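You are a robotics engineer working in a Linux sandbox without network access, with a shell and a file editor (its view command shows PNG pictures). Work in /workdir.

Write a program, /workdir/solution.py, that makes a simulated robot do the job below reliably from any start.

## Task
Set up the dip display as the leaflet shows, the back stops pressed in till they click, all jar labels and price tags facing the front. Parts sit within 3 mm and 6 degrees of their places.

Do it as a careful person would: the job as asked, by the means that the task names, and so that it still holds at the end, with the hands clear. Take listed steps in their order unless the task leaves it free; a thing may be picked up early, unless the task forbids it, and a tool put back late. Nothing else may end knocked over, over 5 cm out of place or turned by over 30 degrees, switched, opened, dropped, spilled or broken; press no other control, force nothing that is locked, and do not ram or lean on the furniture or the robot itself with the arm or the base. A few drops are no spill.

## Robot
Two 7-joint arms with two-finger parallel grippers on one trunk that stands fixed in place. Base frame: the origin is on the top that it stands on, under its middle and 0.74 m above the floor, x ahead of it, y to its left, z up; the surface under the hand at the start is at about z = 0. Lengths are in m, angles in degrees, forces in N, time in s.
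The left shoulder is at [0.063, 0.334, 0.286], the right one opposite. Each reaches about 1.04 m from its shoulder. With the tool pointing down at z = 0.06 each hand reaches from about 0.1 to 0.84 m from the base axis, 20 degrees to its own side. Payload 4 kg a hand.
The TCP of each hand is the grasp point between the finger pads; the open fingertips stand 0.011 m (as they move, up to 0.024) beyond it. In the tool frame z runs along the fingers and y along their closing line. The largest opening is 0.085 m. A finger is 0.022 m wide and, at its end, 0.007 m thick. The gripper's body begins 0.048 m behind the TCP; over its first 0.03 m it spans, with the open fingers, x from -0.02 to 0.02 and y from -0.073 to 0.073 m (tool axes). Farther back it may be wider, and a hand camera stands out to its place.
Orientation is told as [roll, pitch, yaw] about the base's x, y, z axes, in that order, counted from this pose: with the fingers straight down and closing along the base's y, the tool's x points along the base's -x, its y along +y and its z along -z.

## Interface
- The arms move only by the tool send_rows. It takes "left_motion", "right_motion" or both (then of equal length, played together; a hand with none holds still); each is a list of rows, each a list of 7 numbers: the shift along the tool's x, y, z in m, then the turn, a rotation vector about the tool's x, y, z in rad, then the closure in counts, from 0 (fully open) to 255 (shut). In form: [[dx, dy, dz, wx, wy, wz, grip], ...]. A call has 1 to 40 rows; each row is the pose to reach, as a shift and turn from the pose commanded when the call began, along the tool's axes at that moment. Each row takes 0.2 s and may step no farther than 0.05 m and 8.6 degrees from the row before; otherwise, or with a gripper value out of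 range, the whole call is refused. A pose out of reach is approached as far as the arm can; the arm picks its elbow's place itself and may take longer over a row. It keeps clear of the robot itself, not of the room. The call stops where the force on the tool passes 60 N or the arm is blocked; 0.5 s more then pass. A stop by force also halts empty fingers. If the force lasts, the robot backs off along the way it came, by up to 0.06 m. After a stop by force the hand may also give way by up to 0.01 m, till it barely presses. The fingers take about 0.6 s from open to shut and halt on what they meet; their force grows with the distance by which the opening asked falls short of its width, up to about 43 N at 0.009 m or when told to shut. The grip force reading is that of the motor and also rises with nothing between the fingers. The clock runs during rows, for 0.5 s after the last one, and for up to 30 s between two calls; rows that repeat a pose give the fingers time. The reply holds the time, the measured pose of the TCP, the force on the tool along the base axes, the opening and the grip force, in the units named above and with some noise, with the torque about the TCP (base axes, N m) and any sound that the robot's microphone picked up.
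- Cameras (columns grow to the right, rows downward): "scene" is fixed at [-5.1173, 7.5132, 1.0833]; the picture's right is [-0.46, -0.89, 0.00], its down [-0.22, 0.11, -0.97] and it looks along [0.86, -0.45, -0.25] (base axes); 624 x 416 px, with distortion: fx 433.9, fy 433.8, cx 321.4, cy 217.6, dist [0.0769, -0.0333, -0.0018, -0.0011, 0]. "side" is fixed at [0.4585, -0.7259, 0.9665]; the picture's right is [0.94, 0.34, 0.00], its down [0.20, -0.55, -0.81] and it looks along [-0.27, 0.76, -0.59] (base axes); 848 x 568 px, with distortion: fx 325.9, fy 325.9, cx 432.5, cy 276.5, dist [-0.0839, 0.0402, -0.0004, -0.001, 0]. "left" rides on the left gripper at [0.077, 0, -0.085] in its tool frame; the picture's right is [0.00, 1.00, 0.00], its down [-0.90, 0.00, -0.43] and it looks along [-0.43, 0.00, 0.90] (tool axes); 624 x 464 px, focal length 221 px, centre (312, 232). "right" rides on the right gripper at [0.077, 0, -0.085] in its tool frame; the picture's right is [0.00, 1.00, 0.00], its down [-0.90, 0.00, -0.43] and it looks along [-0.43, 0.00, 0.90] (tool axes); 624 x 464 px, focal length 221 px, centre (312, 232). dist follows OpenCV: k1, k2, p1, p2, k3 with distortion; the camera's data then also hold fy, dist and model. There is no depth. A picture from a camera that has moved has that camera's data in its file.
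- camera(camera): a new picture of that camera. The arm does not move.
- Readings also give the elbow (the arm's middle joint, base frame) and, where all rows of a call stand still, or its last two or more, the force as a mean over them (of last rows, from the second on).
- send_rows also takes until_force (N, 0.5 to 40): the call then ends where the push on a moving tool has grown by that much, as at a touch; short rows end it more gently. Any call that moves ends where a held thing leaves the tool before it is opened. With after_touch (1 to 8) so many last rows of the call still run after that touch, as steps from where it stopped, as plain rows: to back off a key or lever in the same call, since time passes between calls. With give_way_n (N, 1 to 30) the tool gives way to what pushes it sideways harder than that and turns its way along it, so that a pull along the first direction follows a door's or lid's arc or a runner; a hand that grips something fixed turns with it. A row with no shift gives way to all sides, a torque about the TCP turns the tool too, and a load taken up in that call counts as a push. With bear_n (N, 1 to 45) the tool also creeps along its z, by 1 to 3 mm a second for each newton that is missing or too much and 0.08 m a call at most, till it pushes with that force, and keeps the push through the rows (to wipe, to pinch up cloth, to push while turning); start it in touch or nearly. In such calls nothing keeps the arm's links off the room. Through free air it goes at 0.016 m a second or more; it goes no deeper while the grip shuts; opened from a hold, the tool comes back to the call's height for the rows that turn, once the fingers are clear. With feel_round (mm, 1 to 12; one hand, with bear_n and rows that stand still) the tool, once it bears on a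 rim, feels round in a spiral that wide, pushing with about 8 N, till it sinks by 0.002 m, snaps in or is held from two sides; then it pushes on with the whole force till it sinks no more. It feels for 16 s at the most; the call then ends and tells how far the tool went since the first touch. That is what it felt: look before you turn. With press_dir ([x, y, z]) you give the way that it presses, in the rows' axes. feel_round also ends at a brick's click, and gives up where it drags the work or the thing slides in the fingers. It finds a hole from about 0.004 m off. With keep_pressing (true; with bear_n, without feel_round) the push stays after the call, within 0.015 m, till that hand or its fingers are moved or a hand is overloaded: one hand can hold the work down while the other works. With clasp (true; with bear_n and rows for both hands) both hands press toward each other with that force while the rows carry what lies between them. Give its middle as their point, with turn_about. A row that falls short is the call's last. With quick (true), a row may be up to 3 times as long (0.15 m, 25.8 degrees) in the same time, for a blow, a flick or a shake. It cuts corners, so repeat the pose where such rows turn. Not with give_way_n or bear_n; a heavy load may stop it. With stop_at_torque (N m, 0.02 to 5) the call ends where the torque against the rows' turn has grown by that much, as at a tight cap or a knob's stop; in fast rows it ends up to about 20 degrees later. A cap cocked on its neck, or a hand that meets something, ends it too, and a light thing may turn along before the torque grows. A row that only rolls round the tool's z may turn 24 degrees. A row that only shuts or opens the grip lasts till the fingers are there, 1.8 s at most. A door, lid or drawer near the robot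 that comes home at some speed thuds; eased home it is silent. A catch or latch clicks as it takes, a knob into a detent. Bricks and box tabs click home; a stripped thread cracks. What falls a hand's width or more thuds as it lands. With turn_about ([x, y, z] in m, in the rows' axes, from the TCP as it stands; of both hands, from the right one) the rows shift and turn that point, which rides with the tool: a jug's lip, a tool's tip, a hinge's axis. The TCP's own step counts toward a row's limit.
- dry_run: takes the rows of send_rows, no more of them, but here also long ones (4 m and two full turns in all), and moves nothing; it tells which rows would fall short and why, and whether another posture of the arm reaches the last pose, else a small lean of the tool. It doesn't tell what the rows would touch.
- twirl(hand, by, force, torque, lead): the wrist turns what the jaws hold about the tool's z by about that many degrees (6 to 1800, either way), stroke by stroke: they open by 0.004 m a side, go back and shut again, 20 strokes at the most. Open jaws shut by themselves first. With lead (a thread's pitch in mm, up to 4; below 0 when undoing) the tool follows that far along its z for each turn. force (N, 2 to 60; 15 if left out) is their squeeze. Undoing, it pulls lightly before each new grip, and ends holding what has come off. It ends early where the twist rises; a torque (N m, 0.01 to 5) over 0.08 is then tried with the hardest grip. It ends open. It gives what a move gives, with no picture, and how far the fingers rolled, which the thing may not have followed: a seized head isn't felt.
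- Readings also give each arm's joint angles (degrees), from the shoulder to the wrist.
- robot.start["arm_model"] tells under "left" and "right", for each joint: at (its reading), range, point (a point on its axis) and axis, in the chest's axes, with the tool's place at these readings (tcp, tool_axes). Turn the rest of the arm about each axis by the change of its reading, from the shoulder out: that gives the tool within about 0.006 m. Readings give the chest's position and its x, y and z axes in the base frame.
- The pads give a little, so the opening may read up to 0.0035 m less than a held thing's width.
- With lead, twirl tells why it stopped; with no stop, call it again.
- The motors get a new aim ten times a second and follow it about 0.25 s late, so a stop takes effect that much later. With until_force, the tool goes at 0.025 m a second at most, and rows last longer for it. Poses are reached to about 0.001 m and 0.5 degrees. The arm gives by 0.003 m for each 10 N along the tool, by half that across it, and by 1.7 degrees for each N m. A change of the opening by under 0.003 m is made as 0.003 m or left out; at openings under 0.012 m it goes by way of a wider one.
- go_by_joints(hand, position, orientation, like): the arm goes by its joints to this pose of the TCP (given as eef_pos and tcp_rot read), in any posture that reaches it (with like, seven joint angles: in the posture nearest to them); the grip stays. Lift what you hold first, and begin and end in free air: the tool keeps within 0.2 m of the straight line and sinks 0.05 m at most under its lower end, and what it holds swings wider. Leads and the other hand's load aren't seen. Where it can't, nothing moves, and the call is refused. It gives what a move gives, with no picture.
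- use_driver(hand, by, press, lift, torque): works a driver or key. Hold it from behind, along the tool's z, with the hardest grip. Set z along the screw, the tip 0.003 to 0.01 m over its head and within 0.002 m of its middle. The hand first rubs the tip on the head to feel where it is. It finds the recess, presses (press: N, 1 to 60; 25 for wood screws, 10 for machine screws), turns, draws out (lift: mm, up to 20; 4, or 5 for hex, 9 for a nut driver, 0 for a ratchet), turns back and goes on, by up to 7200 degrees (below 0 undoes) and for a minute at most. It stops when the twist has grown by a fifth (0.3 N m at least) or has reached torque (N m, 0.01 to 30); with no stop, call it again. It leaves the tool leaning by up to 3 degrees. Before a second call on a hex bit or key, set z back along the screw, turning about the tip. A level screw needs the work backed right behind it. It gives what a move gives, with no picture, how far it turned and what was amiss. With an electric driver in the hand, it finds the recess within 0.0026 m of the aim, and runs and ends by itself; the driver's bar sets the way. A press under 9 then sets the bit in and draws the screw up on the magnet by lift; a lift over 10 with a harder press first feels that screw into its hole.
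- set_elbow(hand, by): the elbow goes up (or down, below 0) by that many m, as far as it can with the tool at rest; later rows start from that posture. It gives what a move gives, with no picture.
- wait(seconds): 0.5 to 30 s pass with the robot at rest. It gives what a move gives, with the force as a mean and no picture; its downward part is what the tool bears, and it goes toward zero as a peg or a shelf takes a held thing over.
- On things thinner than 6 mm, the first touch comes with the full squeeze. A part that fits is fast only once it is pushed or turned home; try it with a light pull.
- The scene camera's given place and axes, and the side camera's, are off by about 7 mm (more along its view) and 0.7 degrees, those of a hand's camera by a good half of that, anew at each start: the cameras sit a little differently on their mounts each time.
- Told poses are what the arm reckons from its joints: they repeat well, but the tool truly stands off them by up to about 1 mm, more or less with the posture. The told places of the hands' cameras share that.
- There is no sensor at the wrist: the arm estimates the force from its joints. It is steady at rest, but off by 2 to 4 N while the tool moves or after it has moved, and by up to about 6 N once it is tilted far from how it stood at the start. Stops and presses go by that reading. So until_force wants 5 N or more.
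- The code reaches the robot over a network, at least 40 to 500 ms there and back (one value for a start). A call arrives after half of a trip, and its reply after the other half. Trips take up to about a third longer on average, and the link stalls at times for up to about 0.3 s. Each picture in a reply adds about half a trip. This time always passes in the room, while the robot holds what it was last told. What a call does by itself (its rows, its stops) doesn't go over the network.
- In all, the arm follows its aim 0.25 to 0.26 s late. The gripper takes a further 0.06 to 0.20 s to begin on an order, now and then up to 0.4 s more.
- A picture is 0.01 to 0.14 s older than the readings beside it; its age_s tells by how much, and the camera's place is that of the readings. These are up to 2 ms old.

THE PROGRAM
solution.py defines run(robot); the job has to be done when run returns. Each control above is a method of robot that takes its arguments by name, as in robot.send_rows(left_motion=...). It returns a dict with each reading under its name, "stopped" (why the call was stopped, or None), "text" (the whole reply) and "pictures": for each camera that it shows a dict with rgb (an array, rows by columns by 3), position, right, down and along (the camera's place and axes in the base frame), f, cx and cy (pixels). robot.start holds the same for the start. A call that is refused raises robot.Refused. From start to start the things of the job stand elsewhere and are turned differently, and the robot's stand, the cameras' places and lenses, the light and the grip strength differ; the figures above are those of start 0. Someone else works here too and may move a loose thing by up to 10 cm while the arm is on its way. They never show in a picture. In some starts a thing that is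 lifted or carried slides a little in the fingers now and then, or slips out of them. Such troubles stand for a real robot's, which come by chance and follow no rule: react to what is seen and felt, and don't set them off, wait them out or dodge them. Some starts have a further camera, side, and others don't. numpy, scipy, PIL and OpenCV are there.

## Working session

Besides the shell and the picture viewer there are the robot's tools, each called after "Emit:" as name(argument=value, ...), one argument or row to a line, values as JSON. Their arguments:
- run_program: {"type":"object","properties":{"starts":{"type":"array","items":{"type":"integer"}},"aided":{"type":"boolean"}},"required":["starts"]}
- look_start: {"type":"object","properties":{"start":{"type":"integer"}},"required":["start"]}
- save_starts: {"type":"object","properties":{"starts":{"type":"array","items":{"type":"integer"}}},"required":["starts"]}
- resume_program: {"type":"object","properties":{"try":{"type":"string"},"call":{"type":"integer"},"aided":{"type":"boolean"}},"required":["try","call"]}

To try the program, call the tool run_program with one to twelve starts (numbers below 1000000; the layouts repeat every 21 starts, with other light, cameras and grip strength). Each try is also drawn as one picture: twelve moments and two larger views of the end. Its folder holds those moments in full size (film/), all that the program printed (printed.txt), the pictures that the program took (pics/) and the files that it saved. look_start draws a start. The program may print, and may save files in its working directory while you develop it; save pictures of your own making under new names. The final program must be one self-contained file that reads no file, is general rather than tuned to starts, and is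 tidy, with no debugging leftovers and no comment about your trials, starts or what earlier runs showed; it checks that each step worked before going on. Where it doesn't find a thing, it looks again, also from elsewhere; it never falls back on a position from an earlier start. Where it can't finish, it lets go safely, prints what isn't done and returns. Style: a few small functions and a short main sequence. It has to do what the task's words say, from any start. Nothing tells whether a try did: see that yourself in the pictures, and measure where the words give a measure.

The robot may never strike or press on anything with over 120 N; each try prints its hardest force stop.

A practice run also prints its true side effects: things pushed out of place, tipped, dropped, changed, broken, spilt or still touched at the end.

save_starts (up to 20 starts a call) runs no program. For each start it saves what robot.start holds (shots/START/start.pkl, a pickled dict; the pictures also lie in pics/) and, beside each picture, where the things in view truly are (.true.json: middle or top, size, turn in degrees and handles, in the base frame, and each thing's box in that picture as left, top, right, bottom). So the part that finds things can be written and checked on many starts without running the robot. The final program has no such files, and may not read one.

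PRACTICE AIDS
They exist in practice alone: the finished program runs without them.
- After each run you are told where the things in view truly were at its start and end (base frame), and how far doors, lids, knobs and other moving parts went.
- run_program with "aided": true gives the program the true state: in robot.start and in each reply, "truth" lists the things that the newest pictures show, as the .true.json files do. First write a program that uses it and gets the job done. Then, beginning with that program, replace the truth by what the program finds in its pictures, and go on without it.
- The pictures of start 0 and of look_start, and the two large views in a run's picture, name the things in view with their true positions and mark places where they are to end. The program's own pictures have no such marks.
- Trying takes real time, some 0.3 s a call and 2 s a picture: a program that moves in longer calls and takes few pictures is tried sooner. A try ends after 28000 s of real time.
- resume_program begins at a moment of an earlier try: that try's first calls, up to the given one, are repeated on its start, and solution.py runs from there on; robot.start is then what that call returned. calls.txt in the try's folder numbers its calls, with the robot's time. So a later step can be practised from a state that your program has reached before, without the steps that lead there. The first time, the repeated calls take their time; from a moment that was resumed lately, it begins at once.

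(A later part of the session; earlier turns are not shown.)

```bash
cd /workdir && cat src/c_see.py
```

```text
# ---------------------------------------------------------------- pictures

CELL = 0.004
LABEL = 80  # a jar's label reaches this many degrees to either side of its front
SHADOW = 0.6
ROUND = np.array([heading(a) for a in range(360)])


def features(rgb):
    """Log colours in which hue counts for more than brightness."""
    logs = np.log(np.maximum(rgb, 0) + 20)
    return logs - 0.55 * logs.mean(-1, keepdims=True)


def sample(picture, pixels, how=cv2.INTER_LINEAR, border=cv2.BORDER_CONSTANT):
    """A picture's values at a grid of pixels."""
    return cv2.remap(picture, np.float32(pixels), None, how, borderMode=border)


class View:
    """One picture of a hand's camera. `blockers` are the robot's parts as they stood then."""

    def __init__(self, picture, arm, blockers):
        axes = np.stack([picture['right'], picture['down'], picture['along']], 1)
        self.told = pose(picture['position'], Rotation.from_matrix(axes).as_matrix())
        self.arm, self.blockers = arm, blockers
        self.f, self.centre = picture['f'], np.array([picture['cx'], picture['cy']]) - 0.5
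        self.rgb = cv2.GaussianBlur(picture['rgb'].astype(np.float32), (0, 0), 0.6)
        self.size = np.array(self.rgb.shape[1::-1])

    @property
    def pose(self):
        return self.told @ self.arm.mount

    def pixels(self, points):
        local = apply(inv(self.pose), points)
        return local[..., :2] / np.maximum(local[..., 2:], 1e-4) * self.f + self.centre

    def rays(self, pixels):
        flat = (pixels - self.centre) / self.f
        return unit(np.c_[flat, np.ones(len(flat))] @ self.pose[:3, :3].T)

    def inside(self, pixels, rim=3):
        return ((pixels > rim) & (pixels < self.size - 1 - rim)).all(-1)

    def colours(self, pixels):
        """The white-balanced colours at a grid of pixels."""
        return self.arm.gain * sample(self.rgb, pixels, cv2.INTER_CUBIC, cv2.BORDER_REPLICATE)

    def render(self, bodies, cell):
        """The height and the tint of the bodies or the robot, in cells of so many pixels."""
        grid = np.stack(np.meshgrid(*((np.arange(n // cell) + 0.5) * cell - 0.5 for n in self.size)), -1)
        rays = self.rays(grid.reshape(-1, 2))
        depth, _, tints = Scene(bodies + self.blockers).cast(self.pose[:3, 3], rays)
        return (self.pose[2, 3] + depth * rays[:, 2]).reshape(grid.shape[:2]), tints.reshape(*grid.shape[:2], 3)

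    def unblocked(self):
        return cv2.erode(np.isinf(self.render([], 8)[0]).astype(np.uint8), np.ones((2, 2))) > 0

    def shows(self, pixels):
        """Which pixels lie in the picture and are not hidden by the robot."""
        cells = np.clip(pixels, 0, self.size - 1).astype(int) // 8
        return self.inside(pixels) & self.unblocked[cells[..., 1], cells[..., 0]]


def grid_over(low, high, step):
    xs, ys = (np.arange(a, b + step / 2, step) for a, b in zip(low, high))
    return np.stack(np.meshgrid(xs, ys, [0.], indexing='ij'), -1)[:, :, 0]


def white_balance(arm, views):
    """Scale the camera's colours so that the bare table between the arms has its known tint."""
    pixels = [v.pixels(grid_over((0.1, -0.3), (0.4, 0.3), 0.01)) for v in views]
    seen = np.vstack([v.colours(p)[v.shows(p)] for v, p in zip(views, pixels)])
    logs = features(seen)
    crowd = (np.linalg.norm(logs[:, None] - logs[::10], axis=2) < 0.04).sum(1)
    arm.gain = arm.gain * TINTS['table'] / np.median(seen[np.linalg.norm(logs - logs[crowd.argmax()], axis=1) < 0.08], 0)


def layers(bodies):
    """Bodies seen from straight above: the height, colour features and places of each patch of one colour."""
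    scene = Scene(bodies)
    places = grid_over(scene.low.min(0)[:2] - 0.01, scene.high.max(0)[:2] + 0.01, 0.001).reshape(-1, 3)
    rays = unit(places - Z * 100)
    depth, _, tints = Scene(bodies + [Body('table', pose())]).cast(Z * 100, rays)
    keys = np.c_[((100 + depth * rays[:, 2]) / 0.005).round(), (tints / 25).round()]
    out = []
    for key in np.unique(keys[np.isfinite(keys).all(1)], axis=0):
        own = (keys == key).all(1)
        if own.sum() > 80:
            out.append((key[0] * 0.005, features(tints[own].mean(0)), places[own]))
    return out


def footprint(places, bins):
    return np.histogram2d(*places[:, :2].T, (bins, bins))[0] / len(places)


def search(views, bodies, low, high, yaws):
    """Slide and turn bodies over a region; the (match, pose) of the best places, the best first."""
    grid, patches, maps = grid_over(low, high, CELL), layers(bodies), {}
    for height in {p[0] for p in patches}:
        maps[height] = np.zeros((*grid.shape[:2], 5), np.float32)
        for view in views:
            pixels, sight = view.pixels(grid + Z * height), view.pose[:3, 3] - grid
            logs, weight = features(view.colours(pixels)), view.shows(pixels) * unit(sight)[..., 2] ** 10
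            maps[height] += weight[..., None] * np.dstack([logs, (logs ** 2).sum(-1), np.ones(grid.shape[:2])])
    reach = int(max(np.linalg.norm(p[2], axis=1).max() for p in patches) / CELL) + 1
    bins = (np.arange(-reach, reach + 2) - 0.5) * CELL
    shares = np.array([len(p[2]) ** 0.5 for p in patches])
    tints, matches = np.array([p[1] for p in patches]), []
    for yaw in yaws:
        kernels = [footprint(apply(pose(turn=Z * yaw), p[2]), bins) for p in patches]
        sums = np.array([share / shares.sum() * cv2.filter2D(maps[p[0]], -1, k, borderType=cv2.BORDER_CONSTANT)
                         for p, k, share in zip(patches, kernels, shares)])
        count = sums[..., 4].sum(0).clip(0.01)
        sums /= count[..., None]
        seen, wanted = sums[..., :3].sum(0), np.tensordot(sums[..., 4], tints, (0, 0))
        together = np.einsum('lxyc,lc->xy', sums[..., :3], tints) - (seen * wanted).sum(-1)
        spread = (sums[..., 3].sum(0) + np.tensordot(sums[..., 4], (tints ** 2).sum(1), (0, 0))
                  - (seen ** 2).sum(-1) - (wanted ** 2).sum(-1))
        trust = (count - 0.01) / (count + 0.04)
        matches.append(2 * together / (spread.clip(1e-3) + ((seen - wanted) ** 2).sum(-1)) * trust)
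    best, turn = np.max(matches, 0), np.argmax(matches, 0)
    peaks = np.argwhere((best == maximum_filter(best, 11)) & (best > 0.1))
    return sorted(((best[i, j], pose(grid[i, j], Z * yaws[turn[i, j]])) for i, j in peaks), key=lambda p: -p[0])[:40]


class Edges:
    """The edges that some bodies should show in a view, and where the picture has them."""

    def __init__(self, view, bodies, others, reach):
        scene, eye = Scene(bodies + others + view.blockers), view.pose[:3, 3]
        rows = []
        for i, (solid, body) in enumerate(zip(scene.solids, scene.owners)):
            if solid.crisp and body in bodies:
                planes = scene.planes[i][solid.faces]
                front = planes[..., :3] @ eye + planes[..., 3] > 0
                sharp = (planes[:, 0, :3] * planes[:, 1, :3]).sum(1) < 0.8
                keep = front.any(1) & (sharp | ~front.all(1))
                rows.append(np.c_[apply(body.pose, solid.points), solid.along @ body.pose[:3, :3].T,
                                  np.full(len(keep), i)][keep])
        rows = np.vstack(rows)
        rows = rows[view.inside(view.pixels(rows[:, :3]), 5)]
        sight = rows[:, :3] - eye
        rows = rows[scene.cast(eye, unit(sight), rows[:, 6].astype(int))[0] > np.linalg.norm(sight, axis=1) - MM]
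        pixels = view.pixels(rows[:, :3])
        across = unit((view.pixels(rows[:, :3] + rows[:, 3:6] * 1e-4) - pixels) @ [[0, 1], [-1, 0]] + 1e-12)
        _, hits, sides = zip(*(scene.cast(eye, view.rays(pixels + s * across)) for s in (-1, 1, -3.5, 3.5)))
        shadowed = [side * np.where(hit == rows[:, 6], 1, SHADOW)[:, None] for hit, side in zip(hits, sides)]
        steps = np.array([sides[1] - sides[0], shadowed[1] - shadowed[0]])
        keep = (np.linalg.norm(steps[0], axis=1) > 35) & np.isfinite(sides[2] + sides[3]).all(1)
        self.view, self.points, self.across, self.expected = view, rows[keep, :3], across[keep], keep.sum()
        self.found, self.strong = pixels[keep], np.zeros(self.expected, bool)
        if self.expected:
            self.trace(steps[:, keep], reach)

    def trace(self, steps, reach):
        """Look across each edge for the expected step in colour, with or without a shadow behind it; the nearer the better."""
        offsets = np.arange(-reach - 1, reach + 1.01, 0.5)
        colours = self.view.colours(self.found[:, None] + offsets[:, None] * self.across[:, None])
        slope, ways = colours[:, 2:] - colours[:, :-2], unit(steps + 1e-6)[:, :, None]
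        rise = (slope * ways).sum(-1)
        rise = (rise - 0.5 * np.linalg.norm(slope - rise[..., None] * ways, axis=-1)).max(0)
        peaked = (rise[:, 1:-1] >= rise[:, :-2]) & (rise[:, 1:-1] >= rise[:, 2:])
        size = np.linalg.norm(steps[0], axis=1)
        worth = peaked * np.minimum(rise[:, 1:-1], 0.4 * size[:, None]) * (1 - 0.5 * (offsets[2:-2] / reach) ** 2)
        k, i = worth.argmax(1) + 1, np.arange(len(size))
        before, top, after = rise[i, k - 1], rise[i, k], rise[i, k + 1]
        offset = offsets[k + 1] + 0.25 * (before - after) / np.minimum(before - 2 * top + after, -1e-6)
        self.strong = worth.max(1) > np.maximum(0.06 * size, 3)
        self.found = self.found + (self.strong * offset)[:, None] * self.across

    def misses(self, change=np.eye(4)):
        return ((self.view.pixels(apply(change, self.points)) - self.found) * self.across).sum(1)[self.strong]


def match(views, bodies, others):
    """The share of the bodies' edges that the views show in their places, and how many there should be."""
    edges = [Edges(v, bodies, others, 2) for v in views]
    expected = sum(e.expected for e in edges)
    return sum((np.abs(e.misses()) < 1).sum() for e in edges) / max(expected, 1), expected


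def clarity(view, bodies, others):
    """How much of some bodies a view shows, how near and how steeply."""
    sight = view.pose[:3, 3] - bodies[0].pose[:3, 3]
    return match([view], bodies, others)[1] * unit(sight)[2] ** 4 / (sight @ sight)


def hues(rgb):
    """The hue in degrees, which neither shade nor gloss changes, and the saturation."""
    hsv = cv2.cvtColor(np.float32(rgb).reshape(1, -1, 3), cv2.COLOR_RGB2HSV).reshape(np.shape(rgb))
    return hsv[..., 0], hsv[..., 1]


def colour_of(views, jar, others):
    """Which of the lanes' colours a jar's lid has. The steeper a view, the less can be in its way."""
    lid, scene, votes = apply(jar.pose, ROUND[::45] * 0.012 + Z * 0.074), Scene(others), collections.Counter()
    for view in views:
        sight, pixels = lid - view.pose[:3, 3], view.pixels(lid[None])
        free = view.shows(pixels)[0] & (scene.cast(view.pose[:3, 3], unit(sight))[0] > np.linalg.norm(sight, axis=1))
        hue, saturation = hues(view.colours(pixels)[0])
        for colour in LANES:
            alike = np.abs((hue - hues(TINTS[colour])[0] + 180) % 360 - 180) < 20
            votes[colour] += (free & alike & (saturation > 0.3)) @ unit(sight)[:, 2] ** 4
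    return max(LANES, key=votes.get)


def by_label(views, tag):
    """Of the four ways in which a tag can fill its outline, the one for which the views show white on its label."""
    def whiteness(way):
        points = apply(way.pose, grid_over((0.016, -0.02), (0.035, 0.02), 0.002)[..., ::-1] - X * 0.0045)
        return sum(max(0, unit(way.middle - view.pose[:3, 3]) @ way.pose[:3, 0]) ** 2
                   * (0.35 - hues(view.colours(view.pixels(points)))[1]).mean() for view in views)

    return max((tag.moved(0, 180 * axis) for axis in (Z * 0, *tag.pose[:3, :3].T)), key=whiteness)


def by_chamfers(views, fence):
    """A fence the right way up: the views show the corners of its foot cut off."""
    def cut(way, view, side):
        places = [(0, side * (104 - a), b) for a, b in ((0.7, 0.7), (4, 4), (-2, -2), (0.7, 7), (7, 0.7))]
        corner, within, beyond, *edges = view.colours(view.pixels(apply(way.pose, np.array([places]) * MM)))[0]
        step = beyond - within
        return (corner - within - sum(edges - within)) @ step / (step @ step + 30 ** 2)

    return max((fence, fence.moved(0, 180 * fence.pose[:3, 0])),
               key=lambda way: sum(cut(way, view, side) for view in views for side in (-1, 1)))


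def solve(misses, so_far, spread):
    """The change that makes the misses least, outliers aside, while the whole change keeps to its prior spread."""
    def residuals(x):
        miss = misses(x * spread)
        return np.r_[np.sign(miss) * np.sqrt(np.log1p(miss ** 2)), so_far / spread + x]

    return spread * least_squares(residuals, np.zeros(len(spread)), max_nfev=12, xtol=1e-3, ftol=1e-3).x


def spreads(shift, turn):
    """Six prior spreads from mm and degrees, each one number or three."""
    return np.r_[np.ones(3) * shift * MM, np.radians(np.ones(3) * turn)] + 1e-7


def displace(bodies, change):
    for body in bodies:
        body.pose = change @ body.pose


def fit(views, bodies, others, spread, reaches=(5, 3, 2), axes=None):
    """Move bodies as one till their edges lie on those of the views. `spread` counts along `axes`."""
    axes = pose(bodies[0].pose[:3, 3]) if axes is None else axes
    total = np.zeros(6)
    for reach in reaches:
        edges = [Edges(v, bodies, others, reach) for v in views]

        def change(six):
            return axes @ untwist(total + six) @ inv(untwist(total)) @ inv(axes)

        six = solve(lambda x: np.concatenate([e.misses(change(x)) for e in edges]) / (0.25 * reach), total, spread)
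        displace(bodies, change(six))
        total += six
    return match(views, bodies, others)


def odd_hue(seen, tints, bare, part):
    """Where a picture has a coloured part's hues in place of the expected tints, and where that could be told."""
    def unlike(hue, saturation):
        wanted = hues([solid.tint for solid in part.solids])[0]
        coloured = saturation > np.where(np.abs(hue - 35) < 22, 0.33, 0.2)  # shadows on the table are brownish
        return np.where(coloured, np.abs((hue[..., None] - wanted + 180) % 360 - 180).min(-1), 60)

    (hue, saturation), expected = hues(seen), hues(tints)
    wood = bare & (np.abs(expected[0] - hues(TINTS['wood'])[0]) < 1)
    hue[wood] -= np.median(np.r_[0, (hue - expected[0])[wood]])
    contrast = cv2.erode(unlike(*expected) * bare, np.ones((3, 3))).clip(0, 50)
    return unlike(hue, saturation) < contrast / 2, contrast > 5


def odd_shade(seen, tints, bare, part):
    """The same for a part without much colour: the picture is compared once the uneven light is taken out."""
    wanted = features(tints)
    bare = bare & (cv2.morphologyEx(wanted, cv2.MORPH_GRADIENT, np.ones((3, 3))).max(-1) < 0.05)
    excess, toward = features(seen) - wanted, features(part.solids[0].tint) - wanted
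    light, stray = np.median(excess[bare], 0), np.zeros_like(bare)
    for _ in range(4):
        weight = np.float32(bare & ~stray) / (1 + ((excess - light) ** 2).sum(-1) / 0.05 ** 2)
        light = (cv2.GaussianBlur(np.float32(excess * weight[..., None]), (0, 0), 20)
                 / cv2.GaussianBlur(np.float32(weight + 1e-6), (0, 0), 20)[..., None])
        stray = ((excess - light) * unit(toward)).sum(-1) > np.maximum(0.05, 0.45 * np.linalg.norm(toward, axis=-1))
    return bare & stray, bare


def stray_patch(view, part, things):
    """A map of a view: 1 on the largest patch of a part's tints that lies on a bare top, -1 on the rest of those tops."""
    heights, tints = view.render(things, 2)
    seen = cv2.resize(view.rgb * view.arm.gain, None, fx=0.5, fy=0.5, interpolation=cv2.INTER_AREA)
    bare = (np.abs(heights) < 0.025) & np.isfinite(tints[..., 0])
    odd = odd_hue if hues(part.solids[0].tint)[1] > 0.4 else odd_shade
    stray, known = odd(seen, np.float32(np.nan_to_num(tints)), bare, part.plain())
    stray = cv2.morphologyEx(np.uint8(stray), cv2.MORPH_OPEN, np.ones((2, 2) if odd is odd_hue else (3, 3)))
    patches, out = cv2.connectedComponents(cv2.dilate(stray, np.ones((7, 7))))[1] * stray, -np.float32(known)
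    if stray.any():
        largest = patches == np.bincount(patches[stray > 0]).argmax()
        cv2.fillConvexPoly(out, cv2.convexHull(cv2.findNonZero(np.uint8(largest))), 1)
    return cv2.resize(out, None, fx=2, fy=2)


def patch_middle(views, maps, low, high):
    """The point in a region on which the views' patches best agree, or None."""
    heights = np.arange(0.005, 0.07, 0.005)
    grid, votes = np.vstack([grid_over(low, high, CELL) + Z * z for z in heights]), 0
    for view, patch in zip(views, maps):
        votes = votes + sample(cv2.GaussianBlur(patch.clip(0), (0, 0), 12), view.pixels(grid))
    votes *= 1 - np.abs(grid[..., 2] - 0.03)
    best = grid[votes == votes.max()][0]
    near = (votes > 0.8 * votes.max()) & (np.linalg.norm(grid - best, axis=-1) < 0.15)
    return grid[near].mean(0) if votes.max() > 0.05 else None


def cover(views, maps, part):
    """The sum of the views' maps within the outline of a part."""
    corners, total = apply(part.pose, np.vstack([s.corners for s in part.solids])), 0
    for view, patch in zip(views, maps):
        hull = cv2.convexHull((view.pixels(corners).clip(0, view.size - 1) * 8).round().astype(np.int32))
        left, top, wide, high = cv2.boundingRect(hull // 8)
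        window = patch[top:top + high, left:left + wide]
        total += (window * cv2.fillConvexPoly(np.zeros_like(window), hull - np.int32([left, top]) * 8, 1, shift=3)).sum()
    return total


def outlines(views, maps, part, middle):
    """Copies of a part near a point whose outlines fit the maps: level and leaning, from each way that it can rest."""
    def moved(body, x):
        return body.moved(x[:3] * MM, 2 * np.r_[x[4:], 0, 0][:2] @ [X, Y] + 2 * x[3] * Z)

    for rest, yaws in itertools.product(part.rests(), (range(0, 180, 15), range(180, 360, 15))):
        lying = part.plain().at(rest)
        trial = max((lying.moved(middle - lying.middle, Z * yaw) for yaw in yaws), key=lambda t: cover(views, maps, t))
        for free in (4, 6):
            options = dict(initial_simplex=np.eye(free + 1, free) * 8, maxfev=30 * free, xatol=0.3, fatol=10)
            trial = moved(trial, minimize(lambda x: -cover(views, maps, moved(trial, x)), np.zeros(free),
                                          method='Nelder-Mead', options=options).x)
            yield part.at(trial.pose)


def lying_flat(views, maps, part, spot):
    """Copies of a thin part, flat on the table or on a holder, round whose outline the colour turns least like its own."""
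    grid, bins = grid_over(spot[:2] - 0.22, spot[:2] + 0.22, 0.002), np.arange(-0.111, 0.112, 0.002)
    for rest, top in itertools.product([r for r in part.rests() if part.at(r).middle[2] < 0.005][:1], (0, 0.02)):
        flow = np.zeros((2, *grid.shape[:2]))
        for view, patch in zip(views, maps):
            pixels = view.pixels(grid + Z * (top + part.size.min()))
            unlike = np.linalg.norm(features(view.colours(pixels)) - features(part.solids[0].tint), axis=-1)
            slope = np.array(np.gradient(cv2.GaussianBlur(unlike, (0, 0), 1)))
            flow += sample(np.float32(patch != 0), pixels) * slope / np.hypot(np.hypot(*slope), 0.01)
        spread = np.gradient(flow[0], axis=0) + np.gradient(flow[1], axis=1)
        area = np.vstack([places for height, _, places in layers([part.at(rest)]) if height])
        turns = [pose(turn=Z * yaw) for yaw in range(0, 360, 3)]
        outflow = np.array([cv2.filter2D(spread, -1, footprint(apply(turn, area), bins)) for turn in turns])
        turn, i, j = np.unravel_index(outflow.argmax(), outflow.shape)
        yield part.at(shifted(turns[turn], grid[i, j] + Z * top) @ rest)


def shaken(part):
    """Copies of a part a little off its pose: slid along its length, and rolled about that to either side."""
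    across, _, along = part.pose[:3, np.argsort(part.size)].T
    return ([part.moved(along * by) for by in (-0.012, 0.012)]
            + [part.moved(across * by, along * roll) for by in (-0.01, 0, 0.01) for roll in (-50, -25, 0, 25, 50)])


def fit_resting(views, part, others):
    """Fit a part to the views, as level unless they show it leaning; its share of edges, and their count."""
    fit(views, [part], others, spreads(3, 8), (7, 4, 2), pose(part.middle))
    up = part.pose[2, :3]
    part.pose = part.moved(0, np.degrees(np.cross(part.pose[:3, :3] @ unit(up * (np.abs(up) > min(0.14, 0.008 / part.size.max()))), Z))).pose
    return fit(views, [part], others, spreads(2, (0, 0, 2)), (3, 2), pose(part.middle))


def calibrate(arm, views, base, others):
    """Find how a camera sits on its hand, and the base's place with that; the share of the base's edges that then fit."""
    def alone(view):
        places = search([view], [base.at(pose())], base.pose[:2, 3] - 0.2, base.pose[:2, 3] + 0.2, [yaw_of(base.pose)])
        trials = [base.at(where) for _, where in places[:1] + [(0, base.pose)]]
        return max(trials, key=lambda t: fit([view], [t], others, spreads(8, (0.3, 0.3, 1)), (7, 4, 2))[0])

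    seen, spread = list(map(alone, views)), np.r_[spreads(4, 0.5), spreads((5, 5, 0), (0, 0, 2))]
    for reach in (9, 4, 2, 2):
        edges, mount, place = [Edges(v, [b], others, reach) for v, b in zip(views, seen)], twist(arm.mount), base.pose

        def misses(x):
            arm.mount, base.pose = untwist(mount + x[:6]), place @ untwist(x[6:])
            return np.concatenate([e.misses(base.pose @ inv(b.pose)) for e, b in zip(edges, seen)]) / (0.25 * reach)

        misses(solve(misses, np.r_[mount, np.zeros(6)], spread))
        seen = [base.at(base.pose)] * len(views)
    return match(views, [base], others)[0]


def legibility(eye, jar, things, some=np.s_[:]):
    """Points on a jar's wall, by height and degree; how squarely an eye faces each, and how well it sees it."""
    wall = ROUND * 0.027 + np.arange(18, 44, 2)[:, None, None] * MM * Z
    points, normals = apply(jar.pose, wall[some]), unit(wall[some] * [1, 1, 0]) @ jar.pose[:3, :3].T
    far = np.linalg.norm(eye - points, axis=2)
    facing = ((eye - points) * normals).sum(-1) / far
    weight = ((facing - 0.33) / 0.3).clip(0, 1) * (0.25 / far) ** 2
    weight[weight > 0] *= things.cast(eye, unit(points - eye)[weight > 0])[0] > far[weight > 0]
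    return points, facing, weight


def label_profile(view, jar, others):
    """For each degree round a jar: how pale a view shows it and how sharply that changes, each with its weight."""
    points, facing, weight = legibility(view.pose[:3, 3], jar, Scene(others))
    free = (weight > 0) & view.shows(view.pixels(points))
    weight *= cv2.erode(np.tile(free, 3).astype(np.uint8), np.ones((3, 7)))[:, 360:720]
    blue = np.log(view.colours(view.pixels(points))[..., 2].clip(0) + 20) + facing  # glass is paler at a slant
    pale = np.sort(blue * (weight > 0), 0)[-2]
    weight = weight.mean(0) * ((weight > 0).sum(0) > 2)
    step = sum(np.roll(pale, -k) - np.roll(pale, k) for k in (3, 4)) / 2
    both = np.minimum(np.roll(weight, 4), np.roll(weight, -4))
    return np.array([((pale - 5.3) / 0.3).clip(-1, 1) * weight, weight, step * both, both, 0 * both])


def read_label(jar):
    """Turn a jar's pose to its label as seen so far; the odds of each turn, in degrees, that may remain."""
    pale, weight, step, both, belief = jar.label
    covered = np.abs((np.arange(360) - np.arange(360)[:, None]) % 360 - 180) < LABEL
    score = belief + 0.4 * covered @ (pale / (weight + 0.3))
    for side in (-1, 1):
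        score += 25 * np.roll((np.minimum(-side * step, 0.9 * both) - 0.25 * both) / (both + 0.15), 180 - side * LABEL)
    turn = score.argmax()
    jar.pose, jar.label = jar.pose @ pose(turn=Z * turn), np.roll(jar.label, -turn, 1)
    odds = np.roll(np.exp(score - score.max()), -turn)
    return odds / odds.sum()
```

```bash
cd /workdir && cat src/d_plan.py src/e_room.py
```

```text
# ---------------------------------------------------------------- grasps

def by_edges(face, height, points):
    """Pinches across the top and the bottom edge of a lying plate, squarely or aslant."""
    return [(cos * Z + sin * face, height * cos + 4 * abs(sin), points, 1 + height / 2 * abs(sin), 2 + 8 * abs(sin))
            for cos, sin, _ in map(heading, range(-30, 31, 10))]


# Ways to pinch each kind: closing axis, width, points between the pads, their distance from the fingertips, cost.
PINCHES = dict(
    divider=[(Y, 4, [(0, 0, 32)], 10, 0), (Y, 4, [(x, 0, 34) for x in (-30, 30)], 10, 1),
             (Y, 4, [(x, 0, 34) for x in (-55, 55)], 10, 2.5), *by_edges(Y, 40, [(x, 0, 32) for x in (-28, 0, 28)]),
             *by_edges(Y, 52, [(x, 0, 26) for x in (-55, 55)])],
    fence=[(X, 4, [(0, 0, 26)], 9, 0), (X, 4, [(0, y, 28) for y in (0, -68, 68)], 8, 2.5),
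           *by_edges(X, 34, [(0, y, 17) for y in (-85, -45, 0, 45, 85)])],
    stop=[(Y, 12, [(1, 0, 36)], 10, 0), (Y, 12, [(4, 0, 32), (2, 0, 42), (7, 0, 34)], 8, 1),
          (Y, 44, [(-14.5, 0, 45), (-14.5, 0, 57)], 0.5, 4), (X, 3, [(-14.5, y, 52) for y in (-20, 20)], 8, 3),
          (X, 3, [(-14.5, y, 57) for y in (-22, 22)], 5, 4)],
    tag=[(X, 9, [(0, 0, 28)], 9, 0), (X, 9, [(0, 0, 36)], 6, 0.5), (X, 9, [(0, y, 36) for y in (-12, 12)], 6, 1),
         (X, 9, [(0, y, 36) for y in (-22, 22)], 6, 1.5), (Y, 56, [(0, 0, 32), (0, 0, 34), (1.5, 0, 34)], 2, 1.5),
         *[(heading(a), 56, [(0.5, 0, 36), (1.5, 0, 38)], 2, 3) for a in (85, 95)], (Y, 56, [(x, 0, 26) for x in (-2.5, 2.5)], 0.5, 4),
         (Z, 42, [(x, 0, 21) for x in (-2.5, 2.5)], 0.5, 4)],
    flag=[(X, 4, [(0, 0, 130)], 10, 0), (X, 4, [(0, y, 135) for y in (-25, 25)], 10, 2),
          (Y, 12, [(0, 0, z) for z in (55, 80)], 1, 3), *by_edges(X, 50, [(0, y, 130) for y in (-27, 27)])],
    jar=[(heading(a), w, [(0, 0, z)], depth, cost) for a in range(0, 180, 15)
         for w, z, depth, cost in ((46, 67, 6.5, 0), (54, 35, 10, 3))] + [(Z, 74, [(0, 0, 37)], 8, 6)])
# Points on top of each kind, where the shut fingertips press it home.
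TOPS = dict(divider=[(0, 0, 52)], fence=[(0, 0, 34)], stop=[(1, 0, 56)], tag=[(0, y, 42) for y in (0, -20, 20)])
TWO_FACED = ('divider', 'fence', 'flag')
BACK = 0.045


class Grasp:
    """A tool pose in a part's frame, with the width between the fingers."""

    def __init__(self, where, width, cost):
        self.pose, self.width, self.cost = where, width, cost

    def hand(self, opened=True):
        return bare_hand(round((opening(self.width) if opened else self.width) / MM))


@functools.cache
def grasps(kind):
    out = []
    for closing, width, points, depth, cost in PINCHES[kind]:
        for point, lean, side in itertools.product(points, range(4, 360, 5) if kind == 'tag' else range(0, 360, 10), (-1, 1)):
            along = apply(pose(turn=closing * lean), next(a for a in (-Z, X, Y) if abs(a @ closing) < 1e-6))
            place = np.array(point) * MM + along * (depth * MM - tip(width * MM))
            out.append(Grasp(frame(place, along, side * closing), width * MM, cost))
    return out


@functools.cache
def presses(kind):
    leans = [Z * 0] + [heading(a) * lean for a in range(0, 360, 45) for lean in (12, 24, 34)]
    return np.array([pose(np.array(point) * MM, lean) @ pose(Z * tip(0), Z * yaw) @ pose(turn=DOWN)
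                     for point, lean, yaw in itertools.product(TOPS[kind], leans, range(0, 360, 45))])


def backed(tool, by=BACK):
    return shifted(tool, -by * tool[:3, 2])


def effort(arm, tools):
    """The cost of tool poses, as far as the arm goes."""
    lean = np.degrees(np.arccos((-tools[..., 2, 2]).clip(-1, 1)))
    return np.where(lean > 72, np.inf, (lean / 25) ** 2 + 2 * arm.strain(tools))


@functools.lru_cache(50000)
def tightness(arm, grasp, part, scene):
    """The cost of the narrowest gap while the hand comes to a part or leaves it; inf if it can't."""
    tool = part.pose @ grasp.pose
    high = shifted(tool, Z * 0.09 - (0.03 * tool[:3, 2] * [1, 1, 0] if part.kind == 'tag' else 0))
    hovers = backed(tool), shifted(tool, Z * 0.03), high
    if arm.strain(np.array(hovers)).max() == np.inf or not arm.links_clear(tool, scene):
        return np.inf
    opened = [backed(tool, by) for by in (0, 0.015, 0.03, BACK)] + [shifted(hovers[0], Z * 0.04)]
    itself = Scene([part])
    ways = ([(scene, grasp.hand(), p) for p in opened] + [(scene, grasp.hand(False), p) for p in hovers[1:]]
            + [(itself, grasp.hand(), p) for p in opened[:2]])
    least = 0.005
    for others, hand, place in ways:
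        gap = others.clearance(hand, place, least)
        least = least if others is itself and gap > MM else gap
        if least < -0.002:
            return np.inf
    return 2 * (1 - least / 0.005) ** 2 + 10 * max(0, 1 - least / 0.0015)


@functools.lru_cache(1000)
def efforts(arm, part):
    return effort(arm, part.pose @ np.array([grasp.pose for grasp in grasps(part.kind)]))


def best_grasp(room, arms, stages, limit):
    """The best (cost, arm, grasp) under a limit that serves at all stages, each a part as it stands and its scene."""
    options, rough = grasps(stages[0][0].kind), []
    for arm in arms:
        costs = np.array([g.cost for g in options]) + arm.idle + sum(efforts(arm, part) for part, _ in stages)
        rough += [(costs[k], arm, options[k]) for k in np.flatnonzero(costs < limit) if (arm, options[k]) not in room.banned]
    best = limit, None, None
    for cost, arm, grasp in sorted(rough, key=lambda option: option[0]):
        for stage in stages[::-1]:
            cost += tightness(arm, grasp, *stage) if cost < best[0] else 0
        best = (cost, arm, grasp) if cost < best[0] else best
    return best if best[1] else (np.inf, None, None)


def releases(part, seat):
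    """The (cost, part as it is let go) for a seat. A tag may be tipped forward in its slot, for room, and drop home."""
    if part.kind in TWO_FACED:
        return [(0, part.at(seat)), (4, part.at(seat @ pose(turn=Z * 180)))]
    if part.kind != 'tag' or seat[2, 3] < 2 * MM or not part.at(seat).upright:
        return [(0, part.at(seat))]
    mouth = pose(Z * 0.01)
    return [(0.4 * k, part.at(seat @ mouth @ pose(turn=-Y * tipped) @ inv(mouth) @ pose(Z * short * MM)))
            for k, (tipped, short) in enumerate(((0, 0), (0, 4), (3, 2), (0, 6.5), (6, 4), (1, 6.5), (-1, 6.5), (-2, 6.5)))]


def stands(part, room):
    """The (cost, pose) of places where a part can be left for a new grip: free seats, or the bare table."""
    seats = [(3, seat) for seat in room.free_seats(part) if part.kind != 'jar']
    if part.kind not in ('jar', 'tag'):
        return seats
    if part.upright:
        yaws = (0, -60, 60) if part.kind == 'tag' else (0, 120, -120)
        return seats + [(6, pose(spot, Z * yaw)) for spot in room.free_spots(part) for yaw in yaws]
    rests = [rest for rest in part.rests() if rest[2, 2] > min(part.pose[2, 2] + 0.5, 0.9)]
    return [(-20 * rest[2, 2], pose(spot, Z * yaw) @ rest) for rest in rests for spot in room.free_spots(part)
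            for yaw in range(0, 360, 30)]


def passes(part):
    """Leaning poses in the air between the arms, in which one hand can pass a part to the other."""
    leaning = [part.at(pose(turn=heading(toward) * 45) @ pose(turn=Z * spin))
               for toward in (0, 30, 150, 180, 210, 330) for spin in range(0, 360, 30)]
    return [body.moved(np.array([0.36, 0, 0.24]) - body.middle) for body in leaning]


Move = collections.namedtuple('Move', 'cost part arm grasp seat before', defaults=[None] * 5)


def next_move(room, part, goal):
    """The best move toward a goal: there at once, to a stand on the way, or by way of the other hand."""
    def hop(start, seat, ends, limit, arms=room.arms):
        move = Move(np.inf)
        for extra, end in ends:
            cost, arm, grasp = best_grasp(room, arms, [start, (end, scene)], min(limit, move.cost) - extra)
            move = Move(cost + extra, part, arm, grasp, seat) if arm else move
        return move

    def better(move, extra):
        return min(best, move._replace(cost=move.cost + extra), key=lambda m: m.cost)

    scene = room.scene(part)
    here = part.at(part.pose), scene
    unsure = part.kind in ('jar', 'tag') and not part.upright  # set up and looked at before it goes to its goal
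    home, *seats = [(extra, seat, releases(part, seat)) for extra, seat in [(0, goal)] + stands(part, room)]
    best = Move(np.inf) if unsure else hop(here, *home[1:], np.inf)
    for extra, seat, ends in seats if best.cost > 9 else ():
        first = hop(here, seat, ends, best.cost - extra)
        if first.arm:
            rest = 0 if unsure else hop((part.at(seat), scene), *home[1:], best.cost - extra - first.cost).cost
            best = better(first, extra + rest)
    seats += [home] * (not unsure)
    limit = best.cost - min((extra for extra, *_ in seats), default=0) - 4
    gives = [] if part.upright else [hop(here, aloft.pose, [(4, aloft)], limit) for aloft in passes(part)]
    for give in sorted((give for give in gives if give.arm), key=lambda give: give.cost)[:16]:
        hand = Body('hand', give.seat @ give.grasp.pose, solids=give.grasp.hand().solids)
        aloft = part.at(give.seat), Scene([hand.moved(shift * 0.006) for shift in (*np.eye(3), *-np.eye(3))])
        for extra, seat, ends in seats:
            take = hop(aloft, seat, ends, best.cost - extra - give.cost, [room.other(give.arm)])
            best = better(take._replace(before=give), extra + give.cost)
    return best


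def ways_in(room, arm, seat):
    """The poses in which the held part can be let go over a seat, gripped as it is now; the best first."""
    grasp, scene = Grasp(arm.grasp, arm.width, 0), room.scene(arm.held)
    costs = {end: extra + effort(arm, end.pose @ arm.grasp) + tightness(arm, grasp, end, scene)
             + apart(arm.pose, end.pose @ arm.grasp)[1] / 90 for extra, end in releases(arm.held, seat)}
    ends = [end.pose for end in sorted(costs, key=costs.get) if costs[end] < np.inf]
    if not ends:
        raise Trouble(f'there is no room to set down the {arm.held}')
    return [end for end in ends if apart(end, ends[0])[1] < 90]


def best_press(room, part, failed):
    """The arm, and the tool pose in the part's frame, with which shut fingertips best touch its top; unlike those that failed."""
    scene, itself, hand, tops = room.scene(part), Scene([part]), bare_hand(0), part.pose @ presses(part.kind)
    options = [(cost + arm.idle, arm, top) for arm in room.arms for cost, top in zip(effort(arm, tops), tops)]
    best = np.inf, None, None
    for cost, arm, top in sorted(options, key=lambda option: option[0]):
        if cost < min(best[0], 7) and all(apart(top, part.pose @ tool)[1] > 25 for tool in failed):
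            tools = [shifted(top, Z * h) for h in np.arange(0, 0.008, 0.0005)]
            tool = next((t for t in tools if itself.clearance(hand, t, MM) > -0.0002), None)
            ways = [] if tool is None else [shifted(tool, Z * h) for h in (-0.003, 0.015, 0.03)]
            gap = min((scene.clearance(hand, t, 0.005) * (arm.strain(t) < np.inf) for t in ways), default=0)
            cost += 4 * (1 - gap / 0.005) if gap > MM else np.inf
            best = (cost, arm, inv(part.pose) @ tool) if cost < best[0] else best
    if not best[1]:
        raise Trouble(f'no hand can press the {part}')
    return best[1:]


def viewpoint(arm, target, far, scene, dislike):
    """The best (cost, arm, tool pose) for seeing a point from about this far; `dislike` rates a camera pose."""
    options = []
    leans = [Z * 0] + [heading(a) * 25 for a in range(0, 360, 90)]
    for yaw, lean, slant, more in itertools.product(range(0, 360, 20), leans, (0, 20, 45), (0, 0.04, 0.08)):
        turn = pose(turn=lean) @ pose(turn=Z * yaw) @ pose(turn=DOWN)
        tool = shifted(turn, target - apply(turn, LENS[:3, 3] + (far + more) * apply(pose(turn=-Y * slant), Z)))
        if (strain := arm.strain(tool)) < np.inf:
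            options.append((2 * strain + dislike(tool @ LENS) + 15 * more + apart(arm.pose, tool)[1] / 120, tool))
    hand = bare_hand(round(WIDEST / MM))
    for cost, tool in sorted(options, key=lambda option: option[0]):
        eye = apply(tool, LENS[:3, 3])
        if (scene.clearance(hand, tool) > 0.018 and arm.links_clear(tool, scene)
                and scene.distance(np.linspace(eye, target, 12)[:6], 0.01) > 0):
            return cost, arm, tool
    return np.inf, arm, None


# ---------------------------------------------------------------- the room

YAWS = range(-48, 49, 6)


def from_above(target, earlier=(), slant=0):
    """Rates a camera pose: it should see a point at this slant from above, and not as the earlier views did."""
    return lambda camera: (abs(angle(camera[:3, 3] - target, Z) - slant) / 15
                           - min((angle(camera[:3, 3] - target, v.pose[:3, 3] - target) for v in earlier), default=0) / 15)


def along(target, direction):
    """Rates a camera pose: it should lie in this direction from a point."""
    return lambda camera: angle(camera[:3, 3] - target, direction) / 10


class Room:
    """The robot and what it knows of the things round it."""

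    def __init__(self, robot):
        self.robot, self.arms = robot, [Arm(robot, name) for name in ('left', 'right')]
        self.frame = [Body('trunk', pose())] + [Body('column', pose(arm.shoulder)) for arm in self.arms]
        self.things = [Body('table', pose(X * 0.24)), Body('backdrop', pose(X * 0.24))]
        self.banned, self.missing = set(), []

    def one(self, kind):
        return next(b for b in self.things if b.kind == kind)

    def region(self, margin):
        """The low and the high corner of the table's free top, less a margin."""
        corners = apply(self.one('table').pose, [(-0.3, -0.645, 0), (0.32, 0.645, 0)])[:, :2]
        return corners[0] + margin, corners[1] - margin

    def others(self, bodies):
        return [b for b in self.things if b not in bodies]

    def group(self, body):
        """A body's holder with all that stands in it."""
        holder = body.holder or body
        return [holder] + [b for b in self.things if b.holder is holder]

    def scene(self, *without):
        return Scene(self.others(without) + self.frame)

    def other(self, arm):
        return self.arms[1 - self.arms.index(arm)]

    def holder_at(self, seat):
        return next((b for b in self.things if b.kind in SEATS and Scene([b]).distance(seat[None, :3, 3], 0.01) < MM), None)

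    def free_seats(self, part):
        seats = [self.one(holder).pose @ seat.pose for holder in SEATS for seat in SEATS[holder] if seat.kind == part.kind]
        return [seat for seat in seats if all(apart(seat, b.pose)[0] > 0.02 for b in self.things if b.kind == part.kind)]

    def free_spots(self, part):
        """A few places on the table with much room round them."""
        low, high = self.region(0.1)
        spots = grid_over(np.maximum(low, (0.16, -0.44)), np.minimum(high, 0.44), 0.04).reshape(-1, 3)
        scene, best = self.scene(part, self.one('table')), []
        spaces = np.array([scene.distance(np.array([spot + Z * z for z in (0.005, 0.06)]), 0.11) for spot in spots])
        for k in np.argsort(np.abs(spots[:, 1]) / 10 - spaces):
            if spaces[k] > 0.05 and all(np.linalg.norm(spots[k] - other) > 0.1 for other in best):
                best.append(spots[k])
        return best[:3]

    def guard(self):
        """The layer that a hand keeps above on its way: loose jars, and all that is still sought, may stand anywhere."""
        return Body('jar height' if sum(b.kind in PINCHES for b in self.things) == len(SEATS['base']) else 'unknown', pose())

    def go(self, arm, tool, gap=None):
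        """Bring a hand to a pose and opening, with the other hand out of the way unless it holds something out."""
        other = self.other(arm)
        for mover, *goal in [(other, other.rest, WIDEST)] * (not other.idle and not other.held) + [(arm, tool, gap)]:
            mover.travel(*goal, self.others([mover.held]), self.guard(), self.frame + self.other(mover).bodies())

    def look(self, arm):
        picture = self.robot.camera(camera=arm.name)['pictures'][arm.name]
        return View(picture, arm, self.frame + arm.bodies()[:1] + self.other(arm).bodies())

    def peek(self, target, far, dislike, arms=None):
        """Take a picture of a point from a good place."""
        scene = Scene(self.things + self.frame + [self.guard()])
        options = [viewpoint(arm, target, far, scene, dislike) for arm in arms or self.arms]
        _, arm, tool = min(options, key=lambda o: o[0] + o[1].idle)
        if tool is None:
            raise Trouble('found no place to look from')
        self.go(arm, tool, WIDEST)
        return self.look(arm)

    def sweep(self, radius, bearings):
        """Pictures of the whole top from high above."""
        views = []
        for arm, bearing in itertools.product(self.arms, bearings):
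            self.go(arm, arm.unchart([bearing * np.sign(arm.shoulder[1]), radius, 0.38, 0, 0, 0]), WIDEST)
            views.append(self.look(arm))
        return views

    def places(self, views, bodies, yaws):
        """Copies of bodies given about their origin at the few free places where the views best seem to show them."""
        taken = self.scene()
        trials = ([b.at(where @ b.pose) for b in bodies] for _, where in search(views, bodies, *self.region(0), yaws))
        return itertools.islice((t for t in trials if taken.distance(np.array([b.middle for b in t]), 0.01) > 0.002 and (
            not t[0].colour or t[0].colour == colour_of(views, t[0], self.things))), 4)

    def discover(self, views, bodies, yaws, most=3):
        """Add bodies to the things where the views show them; look from elsewhere if they don't."""
        for radius in (0.22, 0.4, None):
            best = 0.4, None
            for trial in self.places(views, bodies, yaws):
                clearest = sorted(views, key=lambda v: -clarity(v, trial, self.things))[:most]
                share, count = fit(clearest, trial, self.things, spreads((8, 8, 0), (0, 0, 4)), (7, 4, 2, 2))
                best = max(best, (share * count / (count + 20), trial), key=lambda option: option[0])
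                if best[0] > 0.6:
                    break
            if found := best[1]:
                for part in found[1:]:
                    part.holder = found[0]
                self.things += found
                return found[0]
            if radius:
                views += self.sweep(radius, (-50, -10, 30, 70))
        raise Trouble(f'cannot find the {bodies[0]}')

    def survey(self):
        """Find the base, calibrate the hand cameras on it, then find all the parts."""
        self.go(self.arms[0], self.arms[0].rest)
        views = self.sweep(0.3, (65, 15, -35))
        for arm in self.arms:
            white_balance(arm, [v for v in views if v.arm is arm])
        base = self.discover(views, [Body('base', pose())], YAWS, most=1)
        self.one('table').pose = self.one('backdrop').pose = base.pose
        for arm in self.arms[::-1]:
            own = []
            for _ in range(4):
                own.append(self.peek(base.pose[:3, 3], 0.28, lambda camera: angle(camera[:3, 3] - base.pose[:3, 3], Z) / 20
                                     - min((apart(camera, v.pose)[1] for v in own), default=0) / 15, [arm]))
            views += own
            if calibrate(arm, [v for v in views if v.arm is arm], base, [self.one('table')]) < 0.6:
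                raise Trouble(f'the {arm.name} camera does not make out the base')
        self.one('table').pose = self.one('backdrop').pose = base.pose
        for holder in ('rack', 'board'):
            self.discover(views, [Body(holder, pose())] + SEATS[holder], YAWS)
        for colour in list(LANES) * 2:
            self.discover(views, [Body('jar', pose(), colour)], [0])

    def review(self, view, also=None):
        """Check that the loose jars near a view still stand where they did, and note what it shows of their labels."""
        for jar in self.things:
            if jar.kind == 'jar' and (jar is also or not jar.holder) and apart(view.pose, jar.pose)[0] < 0.36:
                trial, others = jar.at(jar.pose), self.others([jar])
                share, count = fit([view], [trial], others, spreads((3, 3, 0), 0), (7, 4, 2))
                if count > 25 and (share < 0.3 or apart(trial.pose, jar.pose)[0] > 0.006):
                    raise Lost(jar, 'has been moved')
                if count > 25 and share > 0.55:
                    jar.label += label_profile(view, trial, others)
```

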